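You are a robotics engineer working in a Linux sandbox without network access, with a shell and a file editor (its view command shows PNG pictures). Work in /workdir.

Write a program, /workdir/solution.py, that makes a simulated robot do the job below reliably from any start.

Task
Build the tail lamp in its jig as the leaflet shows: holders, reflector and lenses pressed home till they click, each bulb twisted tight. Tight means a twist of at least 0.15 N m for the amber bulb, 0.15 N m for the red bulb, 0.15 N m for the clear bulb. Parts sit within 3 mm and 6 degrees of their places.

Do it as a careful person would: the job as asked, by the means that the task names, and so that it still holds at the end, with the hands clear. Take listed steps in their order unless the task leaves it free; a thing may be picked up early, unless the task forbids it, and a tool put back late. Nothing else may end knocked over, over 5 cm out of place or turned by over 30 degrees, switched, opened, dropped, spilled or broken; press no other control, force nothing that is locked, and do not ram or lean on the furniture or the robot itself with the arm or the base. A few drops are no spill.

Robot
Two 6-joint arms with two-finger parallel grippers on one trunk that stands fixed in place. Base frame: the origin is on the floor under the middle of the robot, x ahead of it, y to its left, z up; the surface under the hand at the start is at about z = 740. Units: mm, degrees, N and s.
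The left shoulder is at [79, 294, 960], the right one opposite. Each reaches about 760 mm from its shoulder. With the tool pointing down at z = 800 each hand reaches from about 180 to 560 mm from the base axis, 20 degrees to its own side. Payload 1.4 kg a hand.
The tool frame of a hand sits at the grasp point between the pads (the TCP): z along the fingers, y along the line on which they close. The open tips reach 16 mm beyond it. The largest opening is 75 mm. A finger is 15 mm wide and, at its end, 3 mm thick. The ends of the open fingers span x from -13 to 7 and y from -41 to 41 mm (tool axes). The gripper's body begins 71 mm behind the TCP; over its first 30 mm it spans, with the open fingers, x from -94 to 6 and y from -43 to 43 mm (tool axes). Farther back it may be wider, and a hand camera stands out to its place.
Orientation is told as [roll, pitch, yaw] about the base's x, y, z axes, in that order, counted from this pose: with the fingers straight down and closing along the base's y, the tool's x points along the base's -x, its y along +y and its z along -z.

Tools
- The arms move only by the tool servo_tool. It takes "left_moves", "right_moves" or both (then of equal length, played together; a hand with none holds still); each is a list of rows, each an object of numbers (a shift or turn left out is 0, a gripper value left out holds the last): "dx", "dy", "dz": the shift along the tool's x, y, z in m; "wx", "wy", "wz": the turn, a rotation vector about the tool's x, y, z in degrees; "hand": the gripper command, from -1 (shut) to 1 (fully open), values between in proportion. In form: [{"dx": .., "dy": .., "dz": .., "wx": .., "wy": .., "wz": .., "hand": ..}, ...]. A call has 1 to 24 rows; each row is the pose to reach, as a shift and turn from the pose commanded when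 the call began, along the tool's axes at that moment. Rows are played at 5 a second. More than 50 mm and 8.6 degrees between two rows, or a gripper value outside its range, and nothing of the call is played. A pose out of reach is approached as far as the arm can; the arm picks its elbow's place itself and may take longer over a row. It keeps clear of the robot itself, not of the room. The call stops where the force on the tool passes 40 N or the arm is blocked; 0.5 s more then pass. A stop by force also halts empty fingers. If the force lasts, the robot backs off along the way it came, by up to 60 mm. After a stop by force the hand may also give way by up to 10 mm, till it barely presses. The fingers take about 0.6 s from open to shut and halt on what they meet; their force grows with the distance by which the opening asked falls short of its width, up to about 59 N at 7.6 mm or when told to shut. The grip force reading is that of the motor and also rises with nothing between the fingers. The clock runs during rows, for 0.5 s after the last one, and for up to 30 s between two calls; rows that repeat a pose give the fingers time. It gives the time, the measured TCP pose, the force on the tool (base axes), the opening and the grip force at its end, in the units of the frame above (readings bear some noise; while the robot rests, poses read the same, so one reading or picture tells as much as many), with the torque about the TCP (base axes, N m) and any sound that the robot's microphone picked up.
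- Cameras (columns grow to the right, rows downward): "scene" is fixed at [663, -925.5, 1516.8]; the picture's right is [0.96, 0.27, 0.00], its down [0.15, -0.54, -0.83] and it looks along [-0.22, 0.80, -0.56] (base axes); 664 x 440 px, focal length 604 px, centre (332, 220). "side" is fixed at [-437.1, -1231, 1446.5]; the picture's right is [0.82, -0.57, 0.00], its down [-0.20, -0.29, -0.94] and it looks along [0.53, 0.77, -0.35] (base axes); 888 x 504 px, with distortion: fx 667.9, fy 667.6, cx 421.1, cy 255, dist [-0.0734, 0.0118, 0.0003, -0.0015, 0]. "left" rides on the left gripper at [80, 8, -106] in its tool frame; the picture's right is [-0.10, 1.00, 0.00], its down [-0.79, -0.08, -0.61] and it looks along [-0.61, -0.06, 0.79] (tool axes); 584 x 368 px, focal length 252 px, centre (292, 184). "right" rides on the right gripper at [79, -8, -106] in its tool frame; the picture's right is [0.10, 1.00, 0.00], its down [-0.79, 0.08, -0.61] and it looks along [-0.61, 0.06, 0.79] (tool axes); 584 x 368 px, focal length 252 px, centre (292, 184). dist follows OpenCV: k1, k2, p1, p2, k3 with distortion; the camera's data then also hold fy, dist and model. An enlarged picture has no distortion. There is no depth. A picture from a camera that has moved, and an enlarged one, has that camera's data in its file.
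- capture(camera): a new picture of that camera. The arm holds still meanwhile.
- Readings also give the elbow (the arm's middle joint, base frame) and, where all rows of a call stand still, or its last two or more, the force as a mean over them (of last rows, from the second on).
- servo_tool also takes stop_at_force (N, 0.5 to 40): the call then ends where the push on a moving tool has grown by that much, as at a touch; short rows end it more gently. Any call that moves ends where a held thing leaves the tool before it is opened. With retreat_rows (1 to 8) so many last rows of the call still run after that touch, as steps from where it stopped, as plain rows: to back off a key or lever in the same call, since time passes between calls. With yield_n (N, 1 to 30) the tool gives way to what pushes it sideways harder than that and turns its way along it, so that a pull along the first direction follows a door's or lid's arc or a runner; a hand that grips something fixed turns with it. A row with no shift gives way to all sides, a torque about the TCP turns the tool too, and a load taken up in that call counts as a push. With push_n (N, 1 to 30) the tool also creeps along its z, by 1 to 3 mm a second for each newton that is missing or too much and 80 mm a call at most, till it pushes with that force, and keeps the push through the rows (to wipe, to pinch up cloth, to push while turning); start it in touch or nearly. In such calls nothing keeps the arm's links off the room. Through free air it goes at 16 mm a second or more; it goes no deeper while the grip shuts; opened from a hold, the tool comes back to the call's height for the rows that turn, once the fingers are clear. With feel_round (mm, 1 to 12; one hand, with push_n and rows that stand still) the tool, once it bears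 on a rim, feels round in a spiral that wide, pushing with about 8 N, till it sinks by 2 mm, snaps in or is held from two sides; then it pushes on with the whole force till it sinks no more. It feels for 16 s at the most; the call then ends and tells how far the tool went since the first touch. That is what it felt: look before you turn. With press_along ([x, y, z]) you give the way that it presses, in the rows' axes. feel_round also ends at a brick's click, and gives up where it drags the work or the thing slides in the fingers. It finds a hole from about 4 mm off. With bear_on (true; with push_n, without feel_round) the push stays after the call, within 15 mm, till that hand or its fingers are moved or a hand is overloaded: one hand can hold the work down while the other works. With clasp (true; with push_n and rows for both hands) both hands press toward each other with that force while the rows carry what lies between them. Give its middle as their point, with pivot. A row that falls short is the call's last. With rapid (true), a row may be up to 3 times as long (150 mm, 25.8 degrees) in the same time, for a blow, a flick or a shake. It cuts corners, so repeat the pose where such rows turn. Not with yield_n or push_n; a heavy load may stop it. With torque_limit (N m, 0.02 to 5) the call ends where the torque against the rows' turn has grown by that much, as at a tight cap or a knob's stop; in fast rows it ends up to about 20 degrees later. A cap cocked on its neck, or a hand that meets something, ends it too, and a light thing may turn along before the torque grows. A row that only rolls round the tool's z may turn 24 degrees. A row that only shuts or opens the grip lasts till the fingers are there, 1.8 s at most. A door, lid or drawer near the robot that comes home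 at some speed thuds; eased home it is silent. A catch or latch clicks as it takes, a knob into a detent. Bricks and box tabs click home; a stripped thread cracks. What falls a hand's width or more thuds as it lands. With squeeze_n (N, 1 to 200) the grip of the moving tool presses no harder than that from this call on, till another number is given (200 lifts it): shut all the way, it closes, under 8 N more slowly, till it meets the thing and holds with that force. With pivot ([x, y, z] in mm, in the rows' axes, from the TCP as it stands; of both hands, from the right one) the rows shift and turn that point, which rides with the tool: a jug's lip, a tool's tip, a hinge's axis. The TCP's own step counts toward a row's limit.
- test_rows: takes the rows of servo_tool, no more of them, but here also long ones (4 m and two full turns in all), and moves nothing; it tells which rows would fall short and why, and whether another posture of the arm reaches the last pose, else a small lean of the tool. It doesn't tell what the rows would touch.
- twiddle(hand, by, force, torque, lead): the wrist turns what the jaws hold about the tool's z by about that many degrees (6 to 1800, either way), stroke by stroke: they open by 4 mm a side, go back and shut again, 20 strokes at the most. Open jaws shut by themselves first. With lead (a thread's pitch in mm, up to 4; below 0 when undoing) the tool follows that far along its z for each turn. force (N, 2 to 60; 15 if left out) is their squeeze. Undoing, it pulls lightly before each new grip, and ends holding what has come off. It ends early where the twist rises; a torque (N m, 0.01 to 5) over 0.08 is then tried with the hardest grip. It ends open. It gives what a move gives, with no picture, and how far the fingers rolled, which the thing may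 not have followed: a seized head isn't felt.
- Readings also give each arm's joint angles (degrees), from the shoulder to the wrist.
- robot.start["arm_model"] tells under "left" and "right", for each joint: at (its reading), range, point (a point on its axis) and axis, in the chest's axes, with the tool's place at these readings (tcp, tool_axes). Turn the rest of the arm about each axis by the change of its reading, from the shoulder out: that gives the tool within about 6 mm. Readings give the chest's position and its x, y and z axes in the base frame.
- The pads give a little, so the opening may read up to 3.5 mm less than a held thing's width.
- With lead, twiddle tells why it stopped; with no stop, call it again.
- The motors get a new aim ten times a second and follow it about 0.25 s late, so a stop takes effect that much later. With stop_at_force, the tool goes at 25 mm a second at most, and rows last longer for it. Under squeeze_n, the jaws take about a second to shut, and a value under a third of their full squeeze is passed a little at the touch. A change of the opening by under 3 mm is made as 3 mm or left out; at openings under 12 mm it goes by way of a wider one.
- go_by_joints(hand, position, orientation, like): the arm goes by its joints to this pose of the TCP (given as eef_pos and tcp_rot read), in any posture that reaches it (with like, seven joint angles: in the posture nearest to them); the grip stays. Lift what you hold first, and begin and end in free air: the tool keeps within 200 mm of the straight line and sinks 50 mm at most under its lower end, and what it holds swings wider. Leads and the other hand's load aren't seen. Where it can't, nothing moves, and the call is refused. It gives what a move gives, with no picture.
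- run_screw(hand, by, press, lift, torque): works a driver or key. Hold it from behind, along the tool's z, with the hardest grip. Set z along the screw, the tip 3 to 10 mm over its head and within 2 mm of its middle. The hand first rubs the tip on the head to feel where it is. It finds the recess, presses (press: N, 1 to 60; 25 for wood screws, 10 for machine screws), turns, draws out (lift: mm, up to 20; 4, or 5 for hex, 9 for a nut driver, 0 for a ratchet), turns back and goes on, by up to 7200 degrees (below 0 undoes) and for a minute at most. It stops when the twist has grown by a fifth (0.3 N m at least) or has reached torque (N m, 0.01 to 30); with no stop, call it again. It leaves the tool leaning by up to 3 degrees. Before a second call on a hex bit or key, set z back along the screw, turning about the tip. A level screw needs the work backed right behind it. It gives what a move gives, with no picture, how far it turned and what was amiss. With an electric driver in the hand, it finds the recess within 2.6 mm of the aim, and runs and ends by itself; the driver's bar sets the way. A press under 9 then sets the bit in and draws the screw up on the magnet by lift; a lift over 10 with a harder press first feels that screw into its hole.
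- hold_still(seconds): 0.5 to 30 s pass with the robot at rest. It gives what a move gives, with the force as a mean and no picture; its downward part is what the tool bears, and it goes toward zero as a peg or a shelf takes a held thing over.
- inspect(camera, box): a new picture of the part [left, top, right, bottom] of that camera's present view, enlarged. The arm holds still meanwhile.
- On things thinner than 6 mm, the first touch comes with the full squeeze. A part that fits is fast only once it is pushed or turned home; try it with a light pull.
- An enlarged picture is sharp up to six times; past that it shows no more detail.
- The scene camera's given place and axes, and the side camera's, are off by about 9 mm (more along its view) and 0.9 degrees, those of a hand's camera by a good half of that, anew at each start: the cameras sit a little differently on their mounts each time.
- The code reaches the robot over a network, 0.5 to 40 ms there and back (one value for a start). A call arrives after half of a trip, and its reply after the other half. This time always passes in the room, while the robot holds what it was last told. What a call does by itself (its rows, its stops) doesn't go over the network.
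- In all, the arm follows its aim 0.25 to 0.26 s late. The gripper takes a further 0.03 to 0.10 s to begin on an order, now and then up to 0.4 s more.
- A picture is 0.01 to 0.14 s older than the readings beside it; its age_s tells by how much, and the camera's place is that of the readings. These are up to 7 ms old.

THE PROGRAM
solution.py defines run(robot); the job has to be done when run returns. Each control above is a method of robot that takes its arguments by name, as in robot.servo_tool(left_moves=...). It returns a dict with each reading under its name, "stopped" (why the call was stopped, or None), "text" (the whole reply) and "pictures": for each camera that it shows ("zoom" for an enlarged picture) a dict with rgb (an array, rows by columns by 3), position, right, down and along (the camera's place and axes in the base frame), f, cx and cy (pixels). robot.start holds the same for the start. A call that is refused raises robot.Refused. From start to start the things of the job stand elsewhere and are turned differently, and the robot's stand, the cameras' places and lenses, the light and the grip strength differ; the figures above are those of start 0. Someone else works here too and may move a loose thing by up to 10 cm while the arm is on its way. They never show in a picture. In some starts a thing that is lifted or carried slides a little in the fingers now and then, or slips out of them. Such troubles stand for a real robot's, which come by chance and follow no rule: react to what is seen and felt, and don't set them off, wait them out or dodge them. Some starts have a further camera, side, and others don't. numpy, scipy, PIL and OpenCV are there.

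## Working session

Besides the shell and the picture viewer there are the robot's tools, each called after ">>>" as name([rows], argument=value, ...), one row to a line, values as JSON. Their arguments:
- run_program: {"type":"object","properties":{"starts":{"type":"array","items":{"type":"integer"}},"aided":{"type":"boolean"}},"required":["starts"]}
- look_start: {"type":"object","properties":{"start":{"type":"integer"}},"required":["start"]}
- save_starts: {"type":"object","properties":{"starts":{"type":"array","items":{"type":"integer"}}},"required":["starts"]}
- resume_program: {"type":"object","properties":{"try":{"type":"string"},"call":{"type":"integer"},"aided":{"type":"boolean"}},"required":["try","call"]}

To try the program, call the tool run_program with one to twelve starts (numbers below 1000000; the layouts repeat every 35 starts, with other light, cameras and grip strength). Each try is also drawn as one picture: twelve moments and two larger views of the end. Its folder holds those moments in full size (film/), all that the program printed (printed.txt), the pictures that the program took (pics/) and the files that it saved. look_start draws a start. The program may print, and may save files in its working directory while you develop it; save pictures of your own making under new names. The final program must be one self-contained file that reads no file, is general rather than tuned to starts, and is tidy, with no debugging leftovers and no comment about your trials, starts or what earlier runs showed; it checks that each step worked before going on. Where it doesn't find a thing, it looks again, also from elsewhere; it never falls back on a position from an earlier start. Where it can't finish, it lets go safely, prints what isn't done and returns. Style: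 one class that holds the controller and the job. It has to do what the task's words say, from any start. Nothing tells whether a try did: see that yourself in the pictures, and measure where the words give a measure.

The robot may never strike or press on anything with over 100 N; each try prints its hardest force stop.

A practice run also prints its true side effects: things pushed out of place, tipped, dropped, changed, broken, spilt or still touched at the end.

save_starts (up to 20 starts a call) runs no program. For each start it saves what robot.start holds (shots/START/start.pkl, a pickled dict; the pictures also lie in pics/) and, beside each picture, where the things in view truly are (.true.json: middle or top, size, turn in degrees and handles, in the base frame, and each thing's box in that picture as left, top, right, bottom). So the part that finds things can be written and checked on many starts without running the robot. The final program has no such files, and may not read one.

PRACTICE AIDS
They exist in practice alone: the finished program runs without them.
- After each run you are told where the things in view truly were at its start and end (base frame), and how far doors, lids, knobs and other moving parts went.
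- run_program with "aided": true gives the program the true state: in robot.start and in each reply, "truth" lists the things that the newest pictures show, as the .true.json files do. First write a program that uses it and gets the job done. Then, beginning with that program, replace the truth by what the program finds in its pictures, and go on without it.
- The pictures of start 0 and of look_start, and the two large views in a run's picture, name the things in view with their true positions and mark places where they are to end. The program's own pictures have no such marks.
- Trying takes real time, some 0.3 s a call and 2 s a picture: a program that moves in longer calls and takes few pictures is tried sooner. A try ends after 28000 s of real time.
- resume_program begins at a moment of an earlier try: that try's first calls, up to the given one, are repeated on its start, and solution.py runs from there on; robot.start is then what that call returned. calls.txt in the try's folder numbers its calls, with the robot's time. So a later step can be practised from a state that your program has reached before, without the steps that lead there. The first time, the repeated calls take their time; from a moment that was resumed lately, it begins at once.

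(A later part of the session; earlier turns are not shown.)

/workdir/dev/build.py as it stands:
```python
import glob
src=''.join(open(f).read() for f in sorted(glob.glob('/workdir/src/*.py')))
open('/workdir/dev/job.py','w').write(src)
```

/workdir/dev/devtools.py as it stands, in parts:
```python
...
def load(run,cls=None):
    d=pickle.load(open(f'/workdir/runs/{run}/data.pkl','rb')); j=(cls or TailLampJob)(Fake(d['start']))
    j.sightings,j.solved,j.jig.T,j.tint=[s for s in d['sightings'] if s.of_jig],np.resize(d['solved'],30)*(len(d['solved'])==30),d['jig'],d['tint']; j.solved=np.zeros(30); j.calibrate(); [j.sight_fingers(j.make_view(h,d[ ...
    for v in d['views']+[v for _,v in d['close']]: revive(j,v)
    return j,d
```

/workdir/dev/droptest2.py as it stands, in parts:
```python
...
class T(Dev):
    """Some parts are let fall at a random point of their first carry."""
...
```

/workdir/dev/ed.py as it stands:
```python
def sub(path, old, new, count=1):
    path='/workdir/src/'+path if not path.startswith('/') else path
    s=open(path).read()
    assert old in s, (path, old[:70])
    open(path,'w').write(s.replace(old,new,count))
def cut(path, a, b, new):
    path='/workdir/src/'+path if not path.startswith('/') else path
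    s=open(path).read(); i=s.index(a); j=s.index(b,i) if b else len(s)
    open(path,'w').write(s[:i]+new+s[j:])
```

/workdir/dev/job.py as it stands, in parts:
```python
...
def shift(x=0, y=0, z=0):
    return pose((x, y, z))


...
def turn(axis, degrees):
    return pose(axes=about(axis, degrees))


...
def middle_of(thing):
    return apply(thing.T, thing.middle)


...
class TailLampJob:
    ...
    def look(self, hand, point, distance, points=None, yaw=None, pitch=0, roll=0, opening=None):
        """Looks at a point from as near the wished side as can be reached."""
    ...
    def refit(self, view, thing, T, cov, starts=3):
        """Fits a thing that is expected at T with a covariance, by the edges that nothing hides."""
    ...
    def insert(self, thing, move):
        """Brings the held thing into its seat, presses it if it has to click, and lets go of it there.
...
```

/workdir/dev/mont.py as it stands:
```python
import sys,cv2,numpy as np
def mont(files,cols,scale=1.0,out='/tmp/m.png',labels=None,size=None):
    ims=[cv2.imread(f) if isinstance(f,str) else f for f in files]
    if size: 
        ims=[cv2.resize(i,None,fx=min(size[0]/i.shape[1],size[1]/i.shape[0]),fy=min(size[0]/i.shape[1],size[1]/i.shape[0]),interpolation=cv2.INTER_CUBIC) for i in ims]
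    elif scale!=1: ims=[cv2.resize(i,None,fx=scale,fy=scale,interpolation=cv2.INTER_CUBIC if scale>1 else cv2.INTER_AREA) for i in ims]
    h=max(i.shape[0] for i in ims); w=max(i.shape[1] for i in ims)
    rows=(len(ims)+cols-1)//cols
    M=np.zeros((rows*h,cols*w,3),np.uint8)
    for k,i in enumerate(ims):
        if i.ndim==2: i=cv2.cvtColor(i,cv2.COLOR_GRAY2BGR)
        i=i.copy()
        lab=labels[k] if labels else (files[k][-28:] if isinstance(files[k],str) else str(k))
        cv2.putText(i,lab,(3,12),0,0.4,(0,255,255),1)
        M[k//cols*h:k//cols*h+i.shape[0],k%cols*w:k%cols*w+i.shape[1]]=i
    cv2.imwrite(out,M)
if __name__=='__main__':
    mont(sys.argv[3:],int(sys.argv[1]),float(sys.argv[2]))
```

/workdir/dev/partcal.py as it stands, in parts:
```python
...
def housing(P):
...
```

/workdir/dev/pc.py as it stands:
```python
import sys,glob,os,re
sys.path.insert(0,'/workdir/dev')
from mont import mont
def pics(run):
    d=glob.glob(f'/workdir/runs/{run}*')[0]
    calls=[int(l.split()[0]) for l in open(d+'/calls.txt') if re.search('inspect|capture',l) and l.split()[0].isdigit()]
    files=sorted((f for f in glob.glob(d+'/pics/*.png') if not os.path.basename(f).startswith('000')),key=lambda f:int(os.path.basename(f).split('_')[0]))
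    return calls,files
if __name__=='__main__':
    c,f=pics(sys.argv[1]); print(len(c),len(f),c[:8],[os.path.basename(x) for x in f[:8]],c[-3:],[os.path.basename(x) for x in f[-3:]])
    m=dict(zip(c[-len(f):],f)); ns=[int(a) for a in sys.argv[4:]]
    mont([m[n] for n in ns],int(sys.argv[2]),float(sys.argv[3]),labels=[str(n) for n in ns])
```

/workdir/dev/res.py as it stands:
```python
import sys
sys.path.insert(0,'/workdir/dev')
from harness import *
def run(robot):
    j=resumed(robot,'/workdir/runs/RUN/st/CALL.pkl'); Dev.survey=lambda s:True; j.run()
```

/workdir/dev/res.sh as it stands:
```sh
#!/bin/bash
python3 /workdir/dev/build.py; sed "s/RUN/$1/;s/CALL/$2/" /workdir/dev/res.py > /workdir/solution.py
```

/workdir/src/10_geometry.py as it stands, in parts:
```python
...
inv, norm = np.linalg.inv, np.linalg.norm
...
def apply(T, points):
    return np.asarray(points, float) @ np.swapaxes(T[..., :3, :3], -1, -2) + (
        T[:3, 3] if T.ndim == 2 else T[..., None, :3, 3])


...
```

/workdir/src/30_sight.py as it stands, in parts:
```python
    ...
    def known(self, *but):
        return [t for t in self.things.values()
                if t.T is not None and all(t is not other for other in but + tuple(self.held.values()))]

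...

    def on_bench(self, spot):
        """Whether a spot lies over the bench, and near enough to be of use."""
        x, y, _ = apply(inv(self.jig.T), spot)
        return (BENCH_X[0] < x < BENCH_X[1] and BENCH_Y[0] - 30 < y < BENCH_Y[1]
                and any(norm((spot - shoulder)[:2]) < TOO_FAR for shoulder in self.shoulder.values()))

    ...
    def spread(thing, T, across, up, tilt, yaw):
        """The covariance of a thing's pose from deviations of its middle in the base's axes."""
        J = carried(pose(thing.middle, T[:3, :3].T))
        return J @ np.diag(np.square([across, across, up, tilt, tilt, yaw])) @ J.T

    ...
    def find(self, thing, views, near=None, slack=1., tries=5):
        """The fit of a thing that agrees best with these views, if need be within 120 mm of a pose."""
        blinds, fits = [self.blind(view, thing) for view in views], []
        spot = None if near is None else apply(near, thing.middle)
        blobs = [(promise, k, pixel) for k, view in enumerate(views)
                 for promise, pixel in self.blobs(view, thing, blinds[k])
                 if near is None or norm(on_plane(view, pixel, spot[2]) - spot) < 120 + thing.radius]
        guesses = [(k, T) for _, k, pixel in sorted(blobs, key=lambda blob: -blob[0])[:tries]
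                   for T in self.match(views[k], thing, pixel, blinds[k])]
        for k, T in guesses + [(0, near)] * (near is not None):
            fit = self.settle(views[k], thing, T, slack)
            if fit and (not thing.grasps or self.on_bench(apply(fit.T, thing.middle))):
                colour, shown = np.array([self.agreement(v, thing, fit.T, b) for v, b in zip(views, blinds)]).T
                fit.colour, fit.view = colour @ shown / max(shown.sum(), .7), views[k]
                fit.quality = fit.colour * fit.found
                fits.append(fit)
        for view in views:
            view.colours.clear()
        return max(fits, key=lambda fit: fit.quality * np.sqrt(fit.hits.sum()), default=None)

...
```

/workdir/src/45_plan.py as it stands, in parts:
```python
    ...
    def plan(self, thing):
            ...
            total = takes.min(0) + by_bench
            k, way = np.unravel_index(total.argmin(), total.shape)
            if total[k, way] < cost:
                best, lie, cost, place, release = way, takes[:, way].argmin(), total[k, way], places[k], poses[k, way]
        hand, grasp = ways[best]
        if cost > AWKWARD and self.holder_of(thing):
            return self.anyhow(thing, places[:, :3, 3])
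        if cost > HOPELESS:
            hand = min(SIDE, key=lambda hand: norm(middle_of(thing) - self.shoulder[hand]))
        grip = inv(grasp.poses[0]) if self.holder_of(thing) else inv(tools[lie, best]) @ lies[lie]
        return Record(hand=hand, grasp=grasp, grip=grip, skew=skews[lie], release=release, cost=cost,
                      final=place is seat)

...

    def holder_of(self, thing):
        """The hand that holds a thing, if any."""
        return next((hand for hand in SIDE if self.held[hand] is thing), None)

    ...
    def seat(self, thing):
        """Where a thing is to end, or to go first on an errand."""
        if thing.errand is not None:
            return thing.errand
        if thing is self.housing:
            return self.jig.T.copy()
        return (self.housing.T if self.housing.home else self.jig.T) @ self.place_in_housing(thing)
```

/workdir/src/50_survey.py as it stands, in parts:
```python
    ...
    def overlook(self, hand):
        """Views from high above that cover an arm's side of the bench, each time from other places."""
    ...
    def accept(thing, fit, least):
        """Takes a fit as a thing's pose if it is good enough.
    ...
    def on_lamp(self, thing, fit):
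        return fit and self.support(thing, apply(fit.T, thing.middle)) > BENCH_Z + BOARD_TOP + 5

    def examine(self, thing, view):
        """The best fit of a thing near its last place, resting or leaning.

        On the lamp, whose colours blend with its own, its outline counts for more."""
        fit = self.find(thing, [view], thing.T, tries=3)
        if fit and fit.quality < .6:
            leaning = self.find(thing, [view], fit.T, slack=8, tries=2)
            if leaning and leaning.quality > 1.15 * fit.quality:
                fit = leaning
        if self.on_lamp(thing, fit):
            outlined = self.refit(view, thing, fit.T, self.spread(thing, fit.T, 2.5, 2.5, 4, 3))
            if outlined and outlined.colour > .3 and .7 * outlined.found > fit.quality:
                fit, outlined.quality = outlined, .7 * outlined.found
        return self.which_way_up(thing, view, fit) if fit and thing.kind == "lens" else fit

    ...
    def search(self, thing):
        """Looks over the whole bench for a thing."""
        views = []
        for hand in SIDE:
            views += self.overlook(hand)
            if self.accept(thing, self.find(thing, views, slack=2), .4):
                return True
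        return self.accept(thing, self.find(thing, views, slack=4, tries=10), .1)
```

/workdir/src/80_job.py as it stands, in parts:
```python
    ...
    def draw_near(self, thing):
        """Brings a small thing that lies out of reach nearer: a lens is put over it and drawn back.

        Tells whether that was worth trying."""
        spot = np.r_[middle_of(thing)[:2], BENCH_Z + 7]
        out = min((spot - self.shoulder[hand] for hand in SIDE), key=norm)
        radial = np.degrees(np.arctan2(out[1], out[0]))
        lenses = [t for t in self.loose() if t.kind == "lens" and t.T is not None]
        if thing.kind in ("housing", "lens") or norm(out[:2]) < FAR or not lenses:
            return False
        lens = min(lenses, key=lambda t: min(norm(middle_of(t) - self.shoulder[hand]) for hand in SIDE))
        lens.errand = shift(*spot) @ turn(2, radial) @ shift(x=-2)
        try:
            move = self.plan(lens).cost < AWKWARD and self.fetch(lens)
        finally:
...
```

```bash
cd /workdir; python3 dev/pc.py 086_start4013 2 1 896 897 898 923 2>&1 | tail -1 | cut -c1-100; cp /tmp/m.png /tmp/m1.png; python3 dev/pc.py 086_start4016 2 1 234 244 247 275 | cut -c1-50; grep -n "capture\|inspect" runs/086_start4013/calls.txt | awk -F: '$1>890 && $1<930' | cut -c1-60
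```

```text
295 295 [5, 8, 11, 14, 17, 20, 23, 26] ['005_left.png', '009_left.png', '012_left.png', '015_left.pn
83 83 [5, 8, 11, 14, 17, 20, 23, 26] ['005_left.pn
893:893 1250.1 s inspect
896:896 1253.8 s inspect
897:897 1254.4 s inspect
898:898 1254.5 s capture
903:903 1262.4 s inspect
904:904 1262.9 s inspect
905:905 1263.0 s capture
910:910 1272.4 s inspect
911:911 1273.2 s capture
914:914 1276.2 s inspect
915:915 1276.7 s inspect
918:918 1280.5 s inspect
919:919 1280.9 s capture
922:922 1283.8 s inspect
923:923 1284.3 s inspect
926:926 1288.2 s inspect
929:929 1293.5 s inspect
```

View /tmp/m1.png

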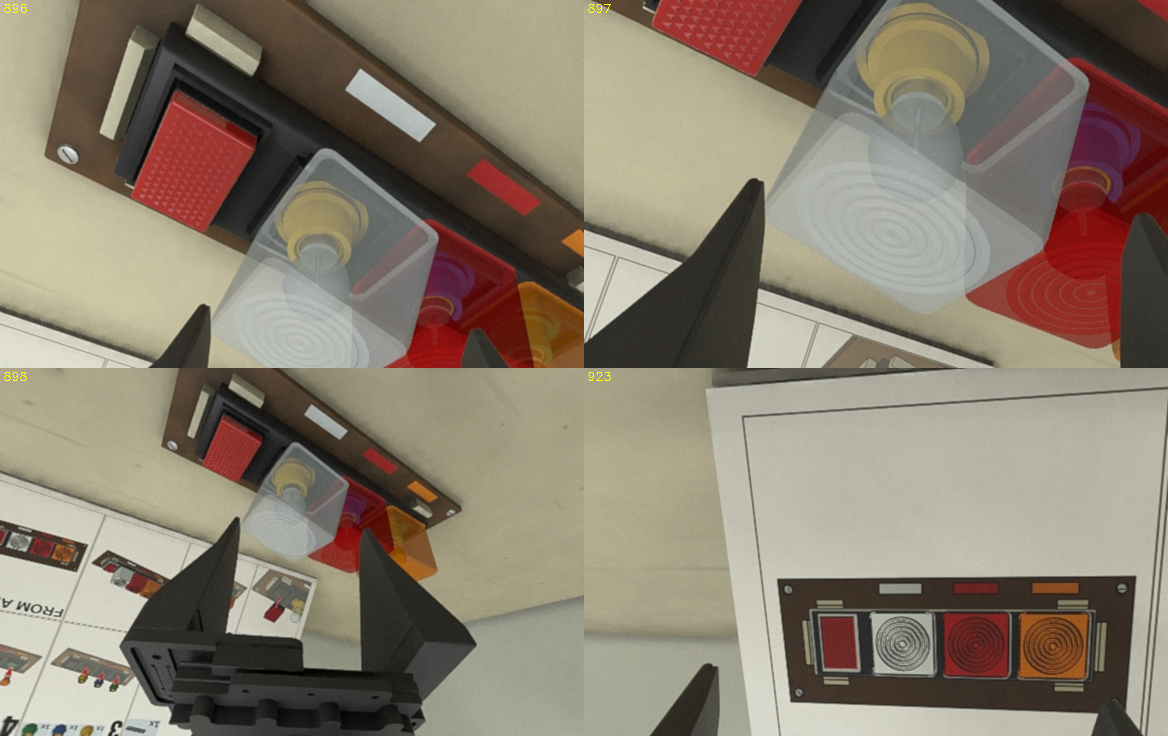

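View /tmp/m.png

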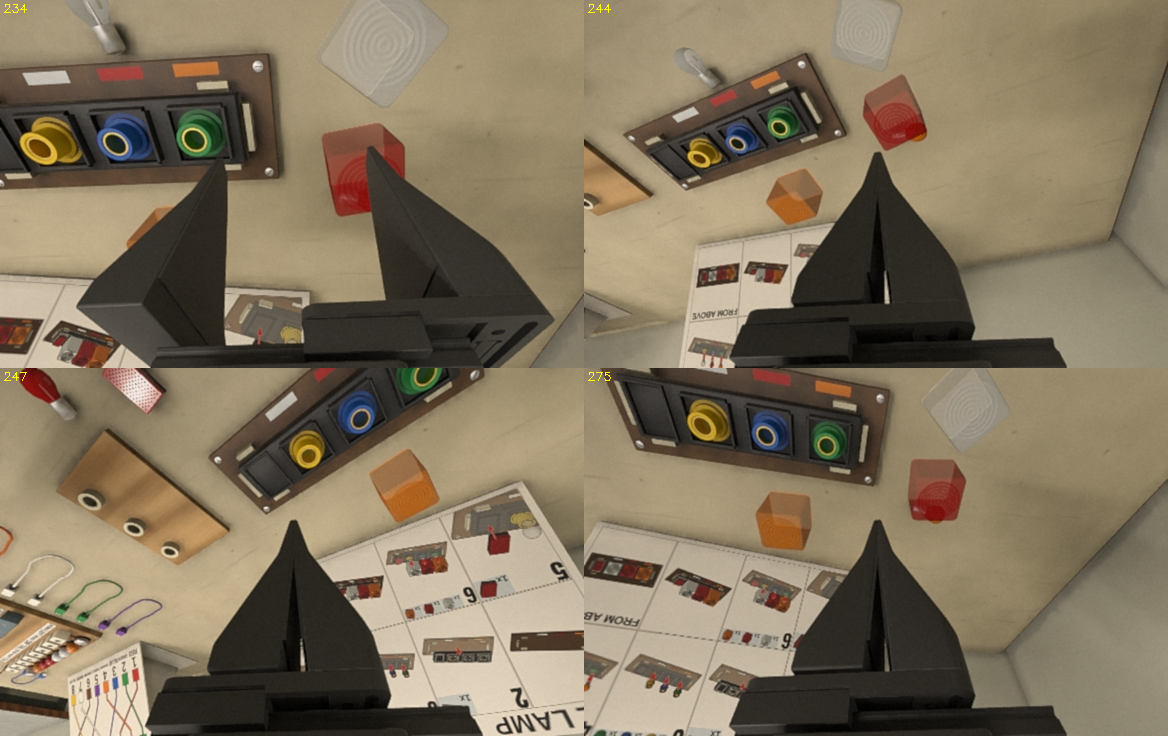

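```bash
cd /workdir; grep -n "def likely_poses" -A32 src/10_geometry.py; grep -n "def leaflet_shape" -A12 src/10_geometry.py; grep -n "def fit_edges" -A48 src/10_geometry.py; python3 - <<'E'
import sys,pickle
sys.path.insert(0,'/workdir/dev')
from harness import *
d=pickle.load(open('/workdir/runs/086_start4013/st/893.pkl','rb')); l=d['things']['leaflet']; print(l.T); print(apply(l.T,l.corners))
for p in [(740,8),(764,-8),(757,-39),(785,-97),(784,-161),(775,-258),(748,-260)]: print(apply(inv(l.T),np.r_[p,770.]))
E
```

```text
452:def likely_poses(view, shape, T, cov, mask, count):
453-    """The poses, within the covariance round T, at which most of a shape's edges meet edges of the picture."""
454-    local, root, width = inv(view.T) @ T, np.linalg.cholesky(cov), sharpness(view)
455-    samples = visible_edges(view, shape, local, mask)
456-    X, u, normal, cue = (a[::len(a) // 250 + 1] for a in samples)
457-    if len(X) < 15:
458-        return []
459-    J = edge_motion(view, local, X, normal) @ root
460-    _, sizes, modes = np.linalg.svd(J / np.sqrt(len(X)), full_matrices=False)
461-    ticks = [np.arange(-n, n + 1) * 3.2 / max(n, 1) for n in np.minimum(4 * sizes[:3] / width, 16).astype(int)]
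462-    Z = np.stack(np.meshgrid(*ticks), -1).reshape(-1, 3) @ modes[:3]
463-    Z = Z[norm(Z, axis=1) < 3.6]
464-    offsets = np.clip(Z @ J.T, -150, 150).round().astype(int)
465-    reach = np.abs(offsets).max() + 4
466-    trust = ramp(edge_response(view, u, normal, cue, reach)[1], .7, 5)
467-    near = np.maximum.reduce([np.roll(trust, k, 1) * np.exp(-(k / width) ** 2) for k in range(-4, 5)])
468-    merit = 2 * near[np.arange(len(X)), offsets + reach].mean(1) - (Z ** 2).sum(1) / 60
469-    poses = []
470-    while len(poses) < count and np.isfinite(merit.max()):
471-        k = merit.argmax()
472-        poses.append(T @ step(root @ Z[k]))
473-        merit[((offsets - offsets[k]) ** 2).mean(1) < (1.5 * width) ** 2] = -np.inf
474-    return poses
475-
476-
477-def fit_edges(view, shape, T, cov, reach, mask, start=None):
478-    """Moves a shape, expected at T with covariance cov, onto the picture's edges.
479-
480-    Gives its pose, the picture's information about it and the share of its edges that were found."""
481-    expected = inv(view.T) @ T
482-    T, stiffness = expected if start is None else inv(view.T) @ start, inv(cov)
483-    finest = sharpness(view)
484-    for reach in np.geomspace(max(reach, finest), finest, 5 if reach > 2.5 * finest else 3).round().astype(int):
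240:def leaflet_shape():
241-    """The leaning card; its origin is the middle of its lower edge."""
242-    return solid([rect(210, 1, 0), rect(210, 1, 265, 0, 186)], "white", (0, 0, .7), gap=8)
243-
244-
245-def finger_shape(width):
246-    """The fingers as the hand's own camera sees them, in the tool's axes."""
247-    sections = ((16, -4.2, 6.1, 2.95), (1.1, -17.9, 5.7, 5.85), (-11, -27, 5.8, 8), (-45, -55, 5.4, 22.5))
248-    parts = []
249-    for s in (-1, 1):
250-        for pair in zip(sections, sections[1:]):
251-            parts.append(solid([[(back, s * width / 2, z), (front, s * width / 2, z),
252-                                 (front, s * (width / 2 + thick), z),
477:def fit_edges(view, shape, T, cov, reach, mask, start=None):
478-    """Moves a shape, expected at T with covariance cov, onto the picture's edges.
479-
480-    Gives its pose, the picture's information about it and the share of its edges that were found."""
481-    expected = inv(view.T) @ T
482-    T, stiffness = expected if start is None else inv(view.T) @ start, inv(cov)
483-    finest = sharpness(view)
484-    for reach in np.geomspace(max(reach, finest), finest, 5 if reach > 2.5 * finest else 3).round().astype(int):
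485-        X, u, normal, cue = visible_edges(view, shape, T, mask)
486-        if len(X) < 15:
487-            return None
488-        offset, strength = nearest_edges(view, u, normal, cue, reach)
489-        target, trust = u + offset[:, None] * normal, ramp(strength, .7, 3.5)
490-        # Neighbouring samples share their errors, so many of them count as no more than sixty.
491-        share = min(1., 60 / len(X)) / (.3 + view.f / 2500) ** 2
492-        for scale in reach / np.array([1.5, 2, 2.5, 2.5]):
493-            miss = ((target - project(view, apply(T, X))) * normal).sum(1)
494-            J = edge_motion(view, T, X, normal)
495-            weight = share * trust / (1 + (miss / scale) ** 2) ** 2
496-            information = J.T @ (J * weight[:, None])
497-            T = T @ step(np.linalg.solve(information + stiffness,
498-                                         J.T @ (weight * miss) + stiffness @ between(T, expected)))
499-    found, off = (np.abs(miss) < finest * .55) & (trust > .15), between(expected, T)
500-    return Record(T=view.T @ T, information=information, found=found.mean(), count=len(X), points=X, hits=found,
501-                  merit=2 * found.mean() - off @ stiffness @ off / 60)
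502-
503-
504-def ring_strength(view, T):
505-    """How clearly a picture shows the rings on the top of a lens at T; .2 to .6 where they are, about .1 elsewhere."""
506-    x, y = np.meshgrid(*2 * [np.arange(-28, 28.1, .5)])
507-    u = pixels(view, T, np.stack([x, y, np.full_like(x, LENS_TOP - 1)], -1)).astype(np.float32)
508-    top = cv2.remap(np.log(view.smooth + 8).mean(2), u, None, cv2.INTER_LINEAR, borderMode=cv2.BORDER_REPLICATE)
509-    ripple = cv2.GaussianBlur(top, (0, 0), 1) - cv2.GaussianBlur(top, (0, 0), 2.5)
510-    ripple /= np.sqrt(cv2.GaussianBlur(ripple ** 2, (0, 0), 4)) + .001
511-    radius = np.hypot(x, y)[10:-10, 10:-10]
512-    disc = (radius > 3) & (radius < 23)
513-    waves = [(disc * wave(2 * np.pi * radius / RING_PITCH)).astype(np.float32) for wave in (np.cos, np.sin)]
514-    return np.hypot(*(cv2.matchTemplate(ripple, wave, cv2.TM_CCORR) for wave in waves)).max() / disc.sum()
[[  0.    1.    0.  742.4]
 [ -1.    0.    0.  -88.1]
 [  0.    0.    1.  740. ]
 [  0.    0.    0.    1. ]]
[[ 751.6 -297.9  740. ]
 [ 735.1  121.8  740. ]
 [ 733.1  121.7  740. ]
 [ 749.6 -298.   740. ]
 [ 937.4 -290.6 1005. ]
 [ 921.   129.1 1005. ]
 [ 919.   129.  1005. ]
 [ 935.4 -290.7 1005. ]]
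[-96.1   1.4  30. ]
[-79.2  24.8  30. ]
[-48.5  16.5  30. ]
[10.6 42.3 30. ]
[74.5 38.8 30. ]
[171.1  26.   30. ]
[172.   -1.1  30. ]
```

```bash
cd /workdir; python3 - <<'E'
import sys,pickle,glob,os
sys.path.insert(0,'/workdir/dev')
from harness import *
seen={}
for r in sorted(glob.glob('runs/0[5-8]*_start*'))[::-1]:
    n=int(r.split('start')[1])%35
    fs=sorted(glob.glob(r+'/st/*.pkl'),key=lambda f:int(os.path.basename(f)[:-4]))
    if n in seen or not fs or int(os.path.basename(fs[0])[:-4])>100: continue
    try: d=pickle.load(open(fs[0],'rb'))
    except Exception as e: continue
    l=d['things']['leaflet']
    if l.T is None: seen[n]=None; continue
    worst=(-999,'')
    for t in d['things'].values():
        if t.grasps and t.T is not None:
            x,y,z=apply(inv(l.T)@t.T,t.corners).T; dep=np.where(np.abs(x)<215,y-z*186/265,-999).max()
            worst=max(worst,(round(dep),t.name))
    seen[n]=(worst,l.T[:2,3].round().tolist())
for n in sorted(seen): print(n,seen[n])
E
```

```text
0 ((-58, 'red lens'), [638.0, 128.0])
1 ((-52, 'yellow holder'), [713.0, 43.0])
2 ((-63, 'red bulb'), [640.0, -4.0])
3 ((-7, 'red bulb'), [679.0, -82.0])
4 ((-58, 'amber lens'), [723.0, -180.0])
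5 ((-54, 'red lens'), [674.0, 26.0])
6 ((-85, 'red bulb'), [652.0, -68.0])
7 ((-24, 'amber lens'), [694.0, -135.0])
8 ((-85, 'blue holder'), [630.0, 25.0])
9 ((-38, 'amber lens'), [632.0, 109.0])
10 ((-75, 'green holder'), [599.0, -140.0])
11 ((-55, 'red lens'), [579.0, 101.0])
12 ((-40, 'housing'), [622.0, 7.0])
13 ((-90, 'blue holder'), [736.0, 43.0])
14 ((-70, 'clear bulb'), [679.0, 177.0])
15 ((-37, 'red lens'), [633.0, 76.0])
16 ((29, 'green holder'), [708.0, 189.0])
17 ((-104, 'amber bulb'), [696.0, -80.0])
18 ((-36, 'amber lens'), [649.0, 111.0])
19 ((-193, 'red bulb'), [643.0, 17.0])
20 ((-90, 'clear bulb'), [595.0, 22.0])
21 ((-47, 'clear lens'), [703.0, 205.0])
22 ((-42, 'red lens'), [647.0, 131.0])
23 ((-66, 'green holder'), [742.0, -88.0])
24 ((-243, 'blue holder'), [732.0, 200.0])
25 ((-43, 'yellow holder'), [704.0, -77.0])
26 ((-36, 'amber bulb'), [649.0, 106.0])
27 ((-43, 'clear bulb'), [659.0, 90.0])
28 ((-41, 'housing'), [719.0, -61.0])
29 ((-26, 'reflector'), [694.0, 43.0])
30 ((-34, 'reflector'), [642.0, 37.0])
31 ((-79, 'yellow holder'), [654.0, -18.0])
32 ((-39, 'amber lens'), [742.0, 22.0])
33 ((-49, 'amber lens'), [658.0, 13.0])
34 ((-52, 'red bulb'), [657.0, 27.0])
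```

```bash
cd /workdir/dev; python3 - <<'E'
from ed import sub
sub('30_sight.py','''    def on_bench(self, spot):
        """Whether a spot lies over the bench, and near enough to be of use."""
        x, y, _ = apply(inv(self.jig.T), spot)
''','''    def on_bench(self, thing, T):
        """Whether a thing at T lies over the bench, not in the leaflet, and near enough to be of use."""
        spot, leaflet = apply(T, thing.middle), self.things["leaflet"]
        if leaflet.T is not None:
            x, y, z = apply(inv(leaflet.T) @ T, thing.corners).T
            half, depth, height = leaflet.corners.max(0)
            if abs(x.mean()) < half - 15 and (y - z * depth / height).max() > 20:
                return False
        x, y, _ = apply(inv(self.jig.T), spot)
''')
sub('30_sight.py','self.on_bench(apply(fit.T, thing.middle))','self.on_bench(thing, fit.T)')
sub('50_survey.py','''        On the lamp, whose colours blend with its own, its outline counts for more."""''','''        On the lamp, whose colours blend with its own, its outline counts for more.  One that was lost over
        its seat may lean there to any side."""''')
sub('50_survey.py','''        if self.on_lamp(thing, fit):
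            outlined = self.refit(view, thing, fit.T, self.spread(thing, fit.T, 2.5, 2.5, 4, 3))
            if outlined and outlined.colour > .3 and .7 * outlined.found > fit.quality:
                fit, outlined.quality = outlined, .7 * outlined.found
''','''        guesses, seat = [fit.T] if self.on_lamp(thing, fit) else [], self.seat(thing)
        if self.housing.home and norm(middle_of(thing)[:2] - seat[:2, 3]) < 50:
            guesses += [seat @ shift(z=7) @ turn(axis, by) for axis in (0, 1) for by in (-11, 11)]
        for T in guesses:
            outlined = self.refit(view, thing, T, self.spread(thing, T, 4, 3, 5, 6))
            if outlined and outlined.colour > .3 and .7 * outlined.found > max(fit.quality if fit else 0, .4):
                fit, outlined.quality = outlined, .7 * outlined.found
''')
sub('50_survey.py','''        """Looks over the whole bench for a thing."""
        views = []
        for hand in SIDE:
            views += self.overlook(hand)
            if self.accept(thing, self.find(thing, views, slack=2), .4):
                return True
        return self.accept(thing, self.find(thing, views, slack=4, tries=10), .1)''','''        """Looks over the whole bench for a thing, and then behind the tall things on it."""
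        views = []
        for hand in SIDE:
            views += self.overlook(hand)
            if self.accept(thing, self.find(thing, views, slack=2), .4):
                return True
        for other in self.known(thing):
            if other.kind in ("lens", "housing"):
                spot = middle_of(other) + (other.radius / 2, 0, 0)
                view = self.look(self.nearest_hand(spot), spot, 240, pitch=28, opening=0)
                if self.accept(thing, self.find(thing, [view], slack=2), .4):
                    return True
                views.append(view)
        return self.accept(thing, self.find(thing, views, slack=4, tries=10), .1)''')
sub('45_plan.py','''            hand = min(SIDE, key=lambda hand: norm(middle_of(thing) - self.shoulder[hand]))
''','''            hand = self.nearest_hand(middle_of(thing))
''')
sub('45_plan.py','''    def holder_of(self, thing):''','''    def nearest_hand(self, spot):
        return min(SIDE, key=lambda hand: norm(spot - self.shoulder[hand]))

    def holder_of(self, thing):''')
sub('80_job.py','''        out = min((spot - self.shoulder[hand] for hand in SIDE), key=norm)
''','''        out = spot - self.shoulder[self.nearest_hand(spot)]
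''')
E
cd ..; grep -n "on_bench" src/*.py dev/*.py | grep -v "dev/job\|fallback\|cand"; dev/res.sh 086_start4013 893
```

```text
src/30_sight.py:37:    def on_bench(self, thing, T):
src/30_sight.py:168:            if fit and (not thing.grasps or self.on_bench(thing, fit.T)):
```

>>> resume_program(try="086_start4013", call=893, aided=true)

```text
start 4013: the program ran to its end; ended at 1312 s after 37 calls; force stops 0; side effects: none; picture: runs/087_start4013/film.png
truly, at the start (base frame, mm): tail lamp housing middle [385.0, -64.0, 752.0], turned -91.0 degrees; green bulb holder middle [662.0, -77.0, 755.0], turned 58.0 degrees; blue bulb holder middle [400.0, -336.0, 765.0], turned -2.0 degrees; yellow bulb holder middle [342.0, -335.0, 755.0], turned 91.0 degrees; amber bulb middle [640.0, -277.0, 751.0], turned 81.0 degrees; red bulb middle [475.0, -416.0, 751.0], turned 85.0 degrees; clear bulb middle [464.0, -53.0, 751.0], turned -148.0 degrees; red reflector middle [632.0, -204.0, 747.0], turned -117.0 degrees; amber lens middle [429.0, 330.0, 768.0], turned -104.0 degrees; red lens middle [584.0, 214.0, 768.0], turned -94.0 degrees; clear lens middle [444.0, 144.0, 768.0], turned 105.0 degrees; orange lead middle [377.0, -555.0, 743.0]; orange plug middle [356.0, -653.0, 747.0], turned -180.0 degrees; orange plug middle [398.0, -653.0, 747.0], turned 180.0 degrees; white lead middle [465.0, -555.0, 743.0]; white plug middle [444.0, -653.0, 747.0], turned -180.0 degrees
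truly, at the end (base frame, mm): tail lamp housing middle [550.0, 0.0, 760.0], turned -90.0 degrees; green bulb holder middle [550.0, 86.0, 769.0], turned 12.0 degrees; blue bulb holder middle [550.0, 24.0, 769.0], turned -96.0 degrees; yellow bulb holder middle [550.0, -38.0, 769.0], turned 58.0 degrees; amber bulb middle [550.0, 86.0, 792.0], turned 50.0 degrees; red bulb middle [549.0, 23.0, 793.0], turned 140.0 degrees; clear bulb middle [550.0, -38.0, 792.0], turned 49.0 degrees; red reflector middle [550.0, -94.0, 773.0], turned -90.0 degrees; amber lens middle [550.0, 86.0, 795.0], turned -90.0 degrees; red lens middle [550.0, 24.0, 795.0], turned -179.0 degrees; clear lens middle [550.0, -38.0, 795.0], turned 180.0 degrees; bulb board middle [485.0, -284.0, 751.0], turned -93.0 degrees; orange lead middle [377.0, -555.0, 743.0]; white lead middle [465.0, -555.0, 743.0]; orange plug middle [356.0, -653.0, 747.0], turned -180.0 degrees; orange plug middle [398.0, -653.0, 747.0], turned 180.0 degrees
The tail lamp is built.
```

```bash
cd /workdir; grep -v "^  #\|refit jig\|refit housing\|sight_seated housing\|check_housing" runs/087*/log.txt | cut -c1-170 | head -40; dev/res.sh 086_start4016 267
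```

```text
= left_standing clear lens -> False #893 t1250
 plan clear lens right lean24 cost6.0 final=True skew0 to[549.8 -39.2 811.2]
 refit clear lens q0.72 found0.90 col0.80 n225 d[-10.   -0.9   4.6] rot[ 4.2 12.3  1.9] #896 true[545.0, -37.0, 806.0] tilt14 mine[545.2 -38.2 804.9]
 refit clear lens q0.53 found0.68 col0.79 n229 d[-1.6 -0.6  5.7] rot[-8.1 11.  -2.2] #896 true[545.0, -37.0, 806.0] tilt14 mine[542.7 -37.9 805.9]
 refit clear lens q0.24 found0.35 col0.68 n199 d[-3.9  1.9  1.9] rot[ 0.5  3.2 -0.1] #896 true[545.0, -37.0, 806.0] tilt14 mine[545.9 -30.  802.2]
 refit clear lens q0.77 found0.95 col0.80 n220 d[-4.8  4.3  4.9] rot[-6.7  1.8  0. ] #896 true[545.0, -37.0, 806.0] tilt14 mine[545.  -38.5 805.2]
 wayup q0.67 -> q0.67 z[ 0.1 -0.2  1. ] {527: [1.8, 0.6]}
 accept clear lens True q0.67 at[545.  -38.5 805.2] tilt14 err[-0.  -1.5 -0.8] ttilt14 #896
= locate clear lens -> True #896 t1254
 plan clear lens right lean24 cost7.9 final=True skew0 to[549.8 -39.2 811.2]
 refit clear lens q0.87 found0.95 col0.92 n294 d[ 2.2 -0.   1.9] rot[-1.5 -0.5  0.1] #900 true[545.0, -37.0, 806.0] tilt14 mine[547.2 -38.5 807.1]
 lower left1.5 None
= pick clear lens -> True #905 t1273
 refit clear lens q0.76 found0.79 col0.96 n136 d[ 0.8  1.1 -2.1] rot[-0.5 -1.9 -0.1] #910 true[546.0, -39.0, 862.0] tilt2 mine[547.5 -37.1 862.3]
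 refit clear lens q0.81 found0.85 col0.95 n208 d[ 0.8  1.1 -3.2] rot[-0.8  0.  -0.1] #912 true[548.0, -38.0, 894.0] tilt1 mine[549.9 -37.7 892.4]
 refit clear lens q0.81 found0.85 col0.95 n208 d[ 0.  -0.2 -0.5] rot[-0.2  0.3 -0. ] #912 true[548.0, -38.0, 894.0] tilt1 mine[549.8 -37.7 892.3]
 lineup clear lens est[-2.3 -2.3 67.8] tilt2 err[ 1.9 -1.3 -0.4] ttilt1 #913
 refit clear lens q0.79 found0.84 col0.95 n207 d[ 1.1  1.5 -2.8] rot[-0.4  0.6  0.2] #916 true[548.0, -34.0, 809.0] tilt1 mine[550.5 -34.1 807.3]
 lineup clear lens est[-1.2  3.2 13.3] tilt2 err[ 1.  -0.8 -1.9] ttilt1 #916
 lower left5.0 clear lens
= insert clear lens -> True #923 t1301
= install clear lens -> True #926 t1306
```

>>> resume_program(try="086_start4016", call=267, aided=true)

```text
start 4016: the program ran to its end; ended at 445 s after 147 calls; force stops 0; side effects: none; picture: runs/088_start4016/film.png
truly, at the start (base frame, mm): tail lamp housing middle [298.0, 226.0, 752.0], turned -88.0 degrees; green bulb holder middle [261.0, -126.0, 755.0], turned 98.0 degrees; blue bulb holder middle [447.0, 64.0, 763.0], turned -119.0 degrees; yellow bulb holder middle [556.0, -145.0, 755.0], turned -141.0 degrees; amber bulb middle [573.0, 68.0, 751.0], turned 129.0 degrees; red bulb middle [255.0, -68.0, 751.0], turned -66.0 degrees; clear bulb middle [365.0, 173.0, 751.0], turned 104.0 degrees; red reflector middle [300.0, 9.0, 747.0], turned -87.0 degrees; amber lens middle [563.0, 184.0, 768.0], turned 93.0 degrees; red lens middle [486.0, 368.0, 768.0], turned -171.0 degrees; clear lens middle [393.0, 369.0, 768.0], turned -126.0 degrees; orange lead middle [277.0, -405.0, 743.0]; white lead middle [365.0, -405.0, 743.0]; orange plug middle [298.0, -503.0, 747.0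], turned -180.0 degrees; white plug middle [344.0, -503.0, 747.0], turned -180.0 degrees; orange plug middle [256.0, -503.0, 747.0], turned -180.0 degrees
truly, at the end (base frame, mm): tail lamp housing middle [450.0, 151.0, 760.0], turned -90.0 degrees; green bulb holder middle [449.0, 237.0, 770.0], turned -32.0 degrees; blue bulb holder middle [450.0, 175.0, 769.0], turned -157.0 degrees; yellow bulb holder middle [450.0, 113.0, 769.0], turned -154.0 degrees; amber bulb middle [528.0, 376.0, 751.0], turned 174.0 degrees; red bulb middle [255.0, -68.0, 751.0], turned -66.0 degrees; clear bulb middle [365.0, 173.0, 751.0], turned 104.0 degrees; red reflector middle [300.0, 9.0, 747.0], turned -87.0 degrees; amber lens middle [563.0, 184.0, 768.0], turned 93.0 degrees; red lens middle [486.0, 368.0, 768.0], turned -171.0 degrees; clear lens middle [393.0, 369.0, 768.0], turned -126.0 degrees; orange lead middle [277.0, -405.0, 743.0]; white lead middle [365.0, -405.0, 743.0]; orange plug middle [256.0, -503.0, 747.0], turned -180.0 degrees; orange plug middle [298.0, -503.0, 747.0], turned -180.0 degrees; white plug middle [344.0, -503.0, 747.0], turned -180.0 degrees
Not done: amber bulb, red bulb, clear bulb, reflector, amber lens, red lens, clear lens
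```

```bash
cd /workdir; grep -v "^  #\|refit jig\|refit housing\|sight_seated housing\|check_housing" runs/088*/log.txt | cut -c1-170 | head -30
```

```text
= left_standing amber bulb -> False #267 t326
 accept amber bulb False None  #281
 accept amber bulb False None  #295
 accept amber bulb False None  #300
 accept amber bulb False None  #303
 accept amber bulb False None  #306
 accept amber bulb False None  #309
 accept amber bulb False None  #309
= search amber bulb -> False #309 t363
= locate amber bulb -> False #309 t363
= install amber bulb -> False #309 t363
= left_standing amber bulb -> False #312 t366
 accept amber bulb False None  #324
 accept amber bulb False None  #338
 accept amber bulb False None  #343
 accept amber bulb False None  #346
 accept amber bulb False None  #349
 accept amber bulb False None  #352
 accept amber bulb False None  #352
= search amber bulb -> False #352 t398
= locate amber bulb -> False #352 t398
= install amber bulb -> False #352 t398
= left_standing amber bulb -> False #355 t400
 accept amber bulb False None  #367
 accept amber bulb False None  #381
 accept amber bulb False None  #386
 accept amber bulb False None  #389
 accept amber bulb False None  #392
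 accept amber bulb False None  #395
 accept amber bulb False None  #395
```

```bash
cd /workdir; ls runs/088*/pics | tr '\n' ' '; grep "^  #\(29[6-9]\|30\)" runs/088*/log.txt | cut -c1-120;  python3 dev/pc.py 088 2 1 300 303 306 309 | cut -c1-50
```

```text
303_zoom.json 303_zoom.png 308_left.json 308_left.png 311_left.json 311_left.png 314_left.json 314_left.png 317_left.json 317_left.png 323_right.json 323_right.png 326_right.json 326_right.png 329_right.json 329_right.png 332_right.json 332_right.png 337_left.json 337_left.png 340_left.json 340_left.png 344_left.json 344_left.png 347_left.json 347_left.png 350_zoom.json 350_zoom.png 353_left.json 353_left.png 356_left.json 356_left.png 359_left.json 359_left.png 362_left.json 362_left.png 367_right.json 367_right.png 371_right.json 371_right.png 374_right.json 374_right.png 377_right.json 377_right.png 382_left.json 382_left.png 385_left.json 385_left.png 388_left.json 388_left.png 391_left.json 391_left.png 394_zoom.json 394_zoom.png 398_left.json 398_left.png 401_left.json 401_left.png 404_left.json 404_left.png 407_left.json 407_left.png 412_right.json 412_right.png 415_right.json 415_right.png 418_right.json 418_right.png 421_right.json 421_right.png 427_left.json 427_left.png 430_left.json 430_left.png 433_left.json 433_left.png 436_left.json 436_left.png 439_zoom.json 439_zoom.png 442_zoom.json 442_zoom.png 445_zoom.json 445_zoom.png 448_zoom.json 448_zoom.png 451_zoom.json 451_zoom.png   #297 t354 r11  at[ 265.1 -326.3  998.7] F[ 0.6 -0.3  0.3] M-0.01 w0.0 g43 
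  #299 t357 l12  at[489.  160.6 882.4] F[-2.8  0.9 -0.1] M-0.02 w0.0 g15 
  #302 t358 l6  at[533.8 201.8 878.4] F[ 2.7 -1.2  0.4] M0.04 w0.0 g15 
  #305 t361 l8  at[487.5 369.5 887.7] F[-2.2 -0.2 -0.4] M0.01 w0.0 g15 
  #308 t363 l7  at[426.9 367.9 892.6] F[-0.4  0.4 -1.6] M0.04 w0.0 g15 
104 44 [5, 8, 11, 14, 17, 20, 23, 26] ['303_zoom.p
```

View /tmp/m.png

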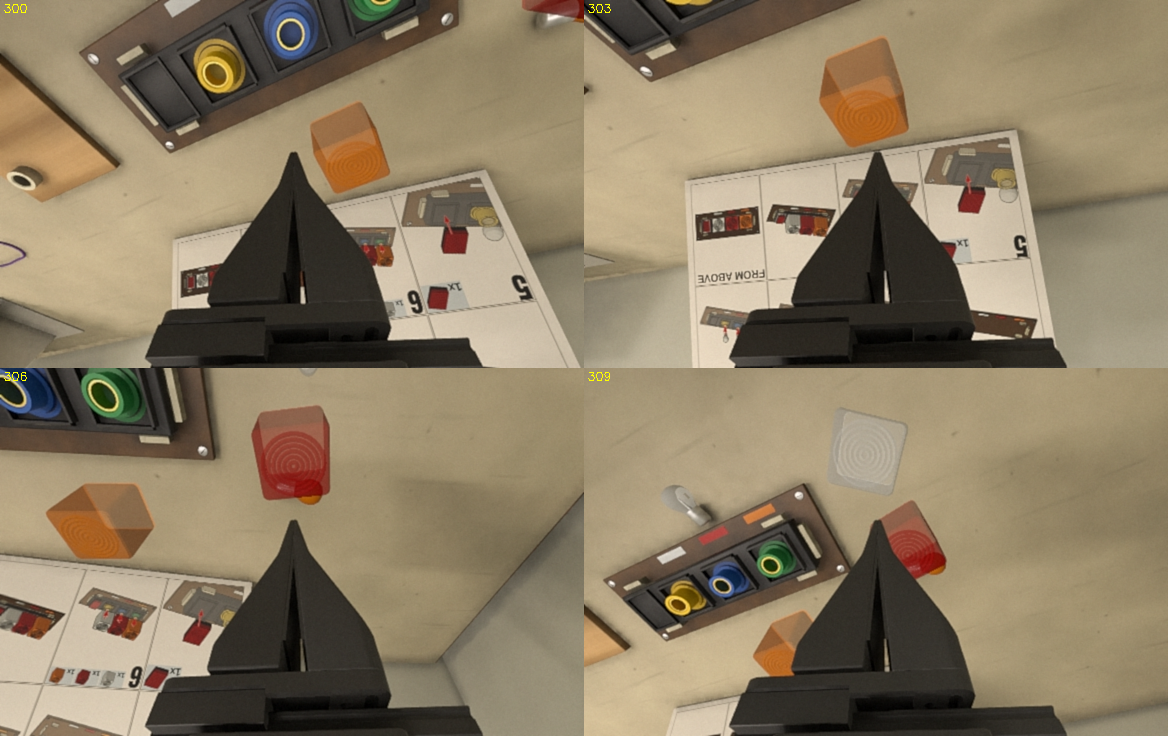

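```bash
cd /workdir/dev; python3 - <<'E'
from ed import sub
sub('50_survey.py','''                spot = middle_of(other) + (other.radius / 2, 0, 0)
                view = self.look(self.nearest_hand(spot), spot, 240, pitch=28, opening=0)
''','''                spot = np.r_[middle_of(other)[:2] + (55, 0), BENCH_Z]
                hand = self.nearest_hand(spot)
                view = self.look(hand, spot, 240, yaw=80 * (-1) ** self.rounds[hand], opening=0)
''')
E
cd ..; dev/res.sh 086_start4016 267
```

```text
(no output)
```

>>> resume_program(try="086_start4016", call=267, aided=true)

```text
start 4016: the program ran to its end; ended at 799 s after 383 calls; force stops 0; side effects: none; picture: runs/089_start4016/film.png
truly, at the start (base frame, mm): tail lamp housing middle [298.0, 226.0, 752.0], turned -88.0 degrees; green bulb holder middle [261.0, -126.0, 755.0], turned 98.0 degrees; blue bulb holder middle [447.0, 64.0, 763.0], turned -119.0 degrees; yellow bulb holder middle [556.0, -145.0, 755.0], turned -141.0 degrees; amber bulb middle [573.0, 68.0, 751.0], turned 129.0 degrees; red bulb middle [255.0, -68.0, 751.0], turned -66.0 degrees; clear bulb middle [365.0, 173.0, 751.0], turned 104.0 degrees; red reflector middle [300.0, 9.0, 747.0], turned -87.0 degrees; amber lens middle [563.0, 184.0, 768.0], turned 93.0 degrees; red lens middle [486.0, 368.0, 768.0], turned -171.0 degrees; clear lens middle [393.0, 369.0, 768.0], turned -126.0 degrees; orange lead middle [277.0, -405.0, 743.0]; white lead middle [365.0, -405.0, 743.0]; orange plug middle [298.0, -503.0, 747.0], turned -180.0 degrees; white plug middle [344.0, -503.0, 747.0], turned -180.0 degrees; orange plug middle [256.0, -503.0, 747.0], turned -180.0 degrees
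truly, at the end (base frame, mm): tail lamp housing middle [449.0, 151.0, 760.0], turned -90.0 degrees; green bulb holder middle [449.0, 237.0, 769.0], turned -35.0 degrees; blue bulb holder middle [449.0, 175.0, 769.0], turned -159.0 degrees; yellow bulb holder middle [449.0, 113.0, 769.0], turned -156.0 degrees; amber bulb middle [449.0, 237.0, 792.0], turned 18.0 degrees; red bulb middle [449.0, 175.0, 792.0], turned 126.0 degrees; clear bulb middle [449.0, 113.0, 792.0], turned -109.0 degrees; red reflector middle [449.0, 57.0, 773.0], turned -90.0 degrees; amber lens middle [449.0, 237.0, 795.0], turned -90.0 degrees; red lens middle [449.0, 175.0, 795.0], turned 0.0 degrees; clear lens middle [449.0, 113.0, 795.0], turned 90.0 degrees; orange lead middle [277.0, -405.0, 743.0]; white lead middle [365.0, -405.0, 743.0]; orange plug middle [256.0, -503.0, 747.0], turned -180.0 degrees; orange plug middle [298.0, -503.0, 747.0], turned -180.0 degrees; white plug middle [344.0, -503.0, 747.0], turned -180.0 degrees
The tail lamp is built.
```

```bash
cd /workdir; grep -v "^  #\|refit jig\|refit housing\|sight_seated housing\|check_housing" runs/089*/log.txt | cut -c1-170 | head -50
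```

```text
= left_standing amber bulb -> False #267 t326
 accept amber bulb False None  #281
 accept amber bulb False None  #295
 accept amber bulb False None  #300
 accept amber bulb False None  #303
 accept amber bulb True q0.77 at[524.9 376.5 742.6] tilt82 err[-3.1  0.5 -8.4] ttilt81 #306
= search amber bulb -> True #306 t362
 plan amber bulb left lean66 cost62.9 final=False skew0 to[303.  244.  759.9]
 accept amber bulb False q0.04 at[513.4 376.3 772.6] tilt78 err[-14.6   0.3  21.6] ttilt81 #309
 accept amber bulb False q0.06 at[526.3 380.3 750.7] tilt81 err[-1.7  4.3 -0.3] ttilt81 #310
 plan amber bulb left lean66 cost62.9 final=False skew0 to[303.  244.  759.9]
 accept amber bulb False q0.03 at[513.4 377.  771.3] tilt85 err[-14.6   1.   20.3] ttilt81 #313
 accept amber bulb False q0.05 at[525.7 380.9 749.5] tilt83 err[-2.3  4.9 -1.5] ttilt81 #314
 accept amber bulb False None  #326
 accept amber bulb False None  #340
 accept amber bulb False None  #345
 accept amber bulb False q0.17 at[523.4 388.3 751.9] tilt83 err[-4.6 12.3  0.9] ttilt81 #348
 accept amber bulb True q0.69 at[525.  383.4 742.2] tilt81 err[-3.   7.4 -8.8] ttilt81 #351
= search amber bulb -> True #351 t403
 plan amber bulb left lean-60 cost47.4 final=True skew0 to[439.4 233.2 808. ]
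 accept amber bulb False q0.33 at[526.5 379.5 751.2] tilt81 err[-1.5  3.5  0.2] ttilt81 #354
 accept amber bulb True q0.24 at[527.8 382.  745.2] tilt80 err[-0.2  6.  -5.8] ttilt81 #355
 plan amber bulb left lean-54 cost46.6 final=True skew0 to[439.7 233.3 808.8]
 accept amber bulb True q0.84 at[523.8 378.3 747.8] tilt81 err[-4.2  2.3 -3.2] ttilt81 #358
 accept red lens True q0.95 at[481.3 369.8 766. ] tilt2 err[-4.7  1.8 -2. ] ttilt0 #358
= locate amber bulb -> True #358 t412
 plan amber bulb left lean0 cost38.3 final=False skew13 to[295.5 108.3 761.7]
 refit amber bulb q0.73 found1.00 col0.73 n37 d[1.2 2.7 1.4] rot[ 1.5 -0.  -0.1] #361 true[528.0, 376.0, 751.0] tilt81 mine[525.  381.  749.2]
 lower left-0.5 None
= pick amber bulb -> True #365 t425
 refit amber bulb q0.34 found0.40 col0.85 n114 d[0.3 0.3 1.4] rot[-0.3  0.6  0. ] #369 true[297.0, 107.0, 814.0] tilt80 mine[295.1 104.5 812.6]
 refit amber bulb q0.81 found0.90 col0.91 n136 d[2.  1.1 0.7] rot[10.9 -1.8  0.1] #371 true[297.0, 107.0, 844.0] tilt80 mine[296.8 105.3 843.2]
 refit amber bulb q0.80 found0.88 col0.90 n137 d[-0.1 -0.1 -0.2] rot[0.1 0.1 0.1] #371 true[297.0, 107.0, 844.0] tilt80 mine[296.9 105.3 843.4]
 lower left1.4 amber bulb
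= set_down amber bulb -> None #378 t445
 plan amber bulb left lean-60 cost4.7 final=True skew0 to[439.4 233.2 808. ]
 accept amber bulb True q0.69 at[291.5 108.7 750.7] tilt81 err[-4.5  0.7 -0.3] ttilt81 #381
= locate amber bulb -> True #381 t450
 plan amber bulb left lean-60 cost4.5 final=True skew0 to[439.4 233.2 808. ]
 refit amber bulb q0.84 found0.95 col0.88 n170 d[-0.2 -0.3  0.8] rot[ 3.   0.2 -0.3] #384 true[296.0, 108.0, 751.0] tilt81 mine[291.3 108.4 751.5]
 lower left0.6 None
= pick amber bulb -> True #388 t459
 refit amber bulb q0.78 found0.99 col0.79 n147 d[ 1.  -0.1  0.4] rot[ 0.1  0.1 -0.2] #392 true[446.0, 237.0, 840.0] tilt0 mine[447.3 236.9 836.1]
 lineup amber bulb est[-2.3  0.3 43.6] tilt0 err[ 1.5  0.3 -1.7] ttilt0 #392
 refit amber bulb q0.74 found0.97 col0.77 n146 d[ 0.7 -0.2  0.4] rot[ 0.4  0.2 -0.9] #395 true[448.0, 237.0, 813.0] tilt0 mine[448.5 236.  808.2]
 lineup amber bulb est[-0.6  0.1 16.9] tilt1 err[ 1.2  0.1 -1.3] ttilt0 #395
 lower left3.2 amber bulb
= insert amber bulb -> True #400 t473
= overhead amber bulb -> ('left', 0, 165, np.float64(1.0)) #400 t473
 refit amber bulb q0.82 found0.99 col0.83 n88 d[-0.2 -1.5  1.7] rot[ 0.2  0.5 -0. ] #404 true[448.0, 237.0, 794.0] tilt1 mine[448.  236.6 795.2]
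```

```bash
cd /workdir; python3 dev/build.py; cp -r src src_bak14; cp dev/droptest2.py solution.py
```

```text
(no output)
```

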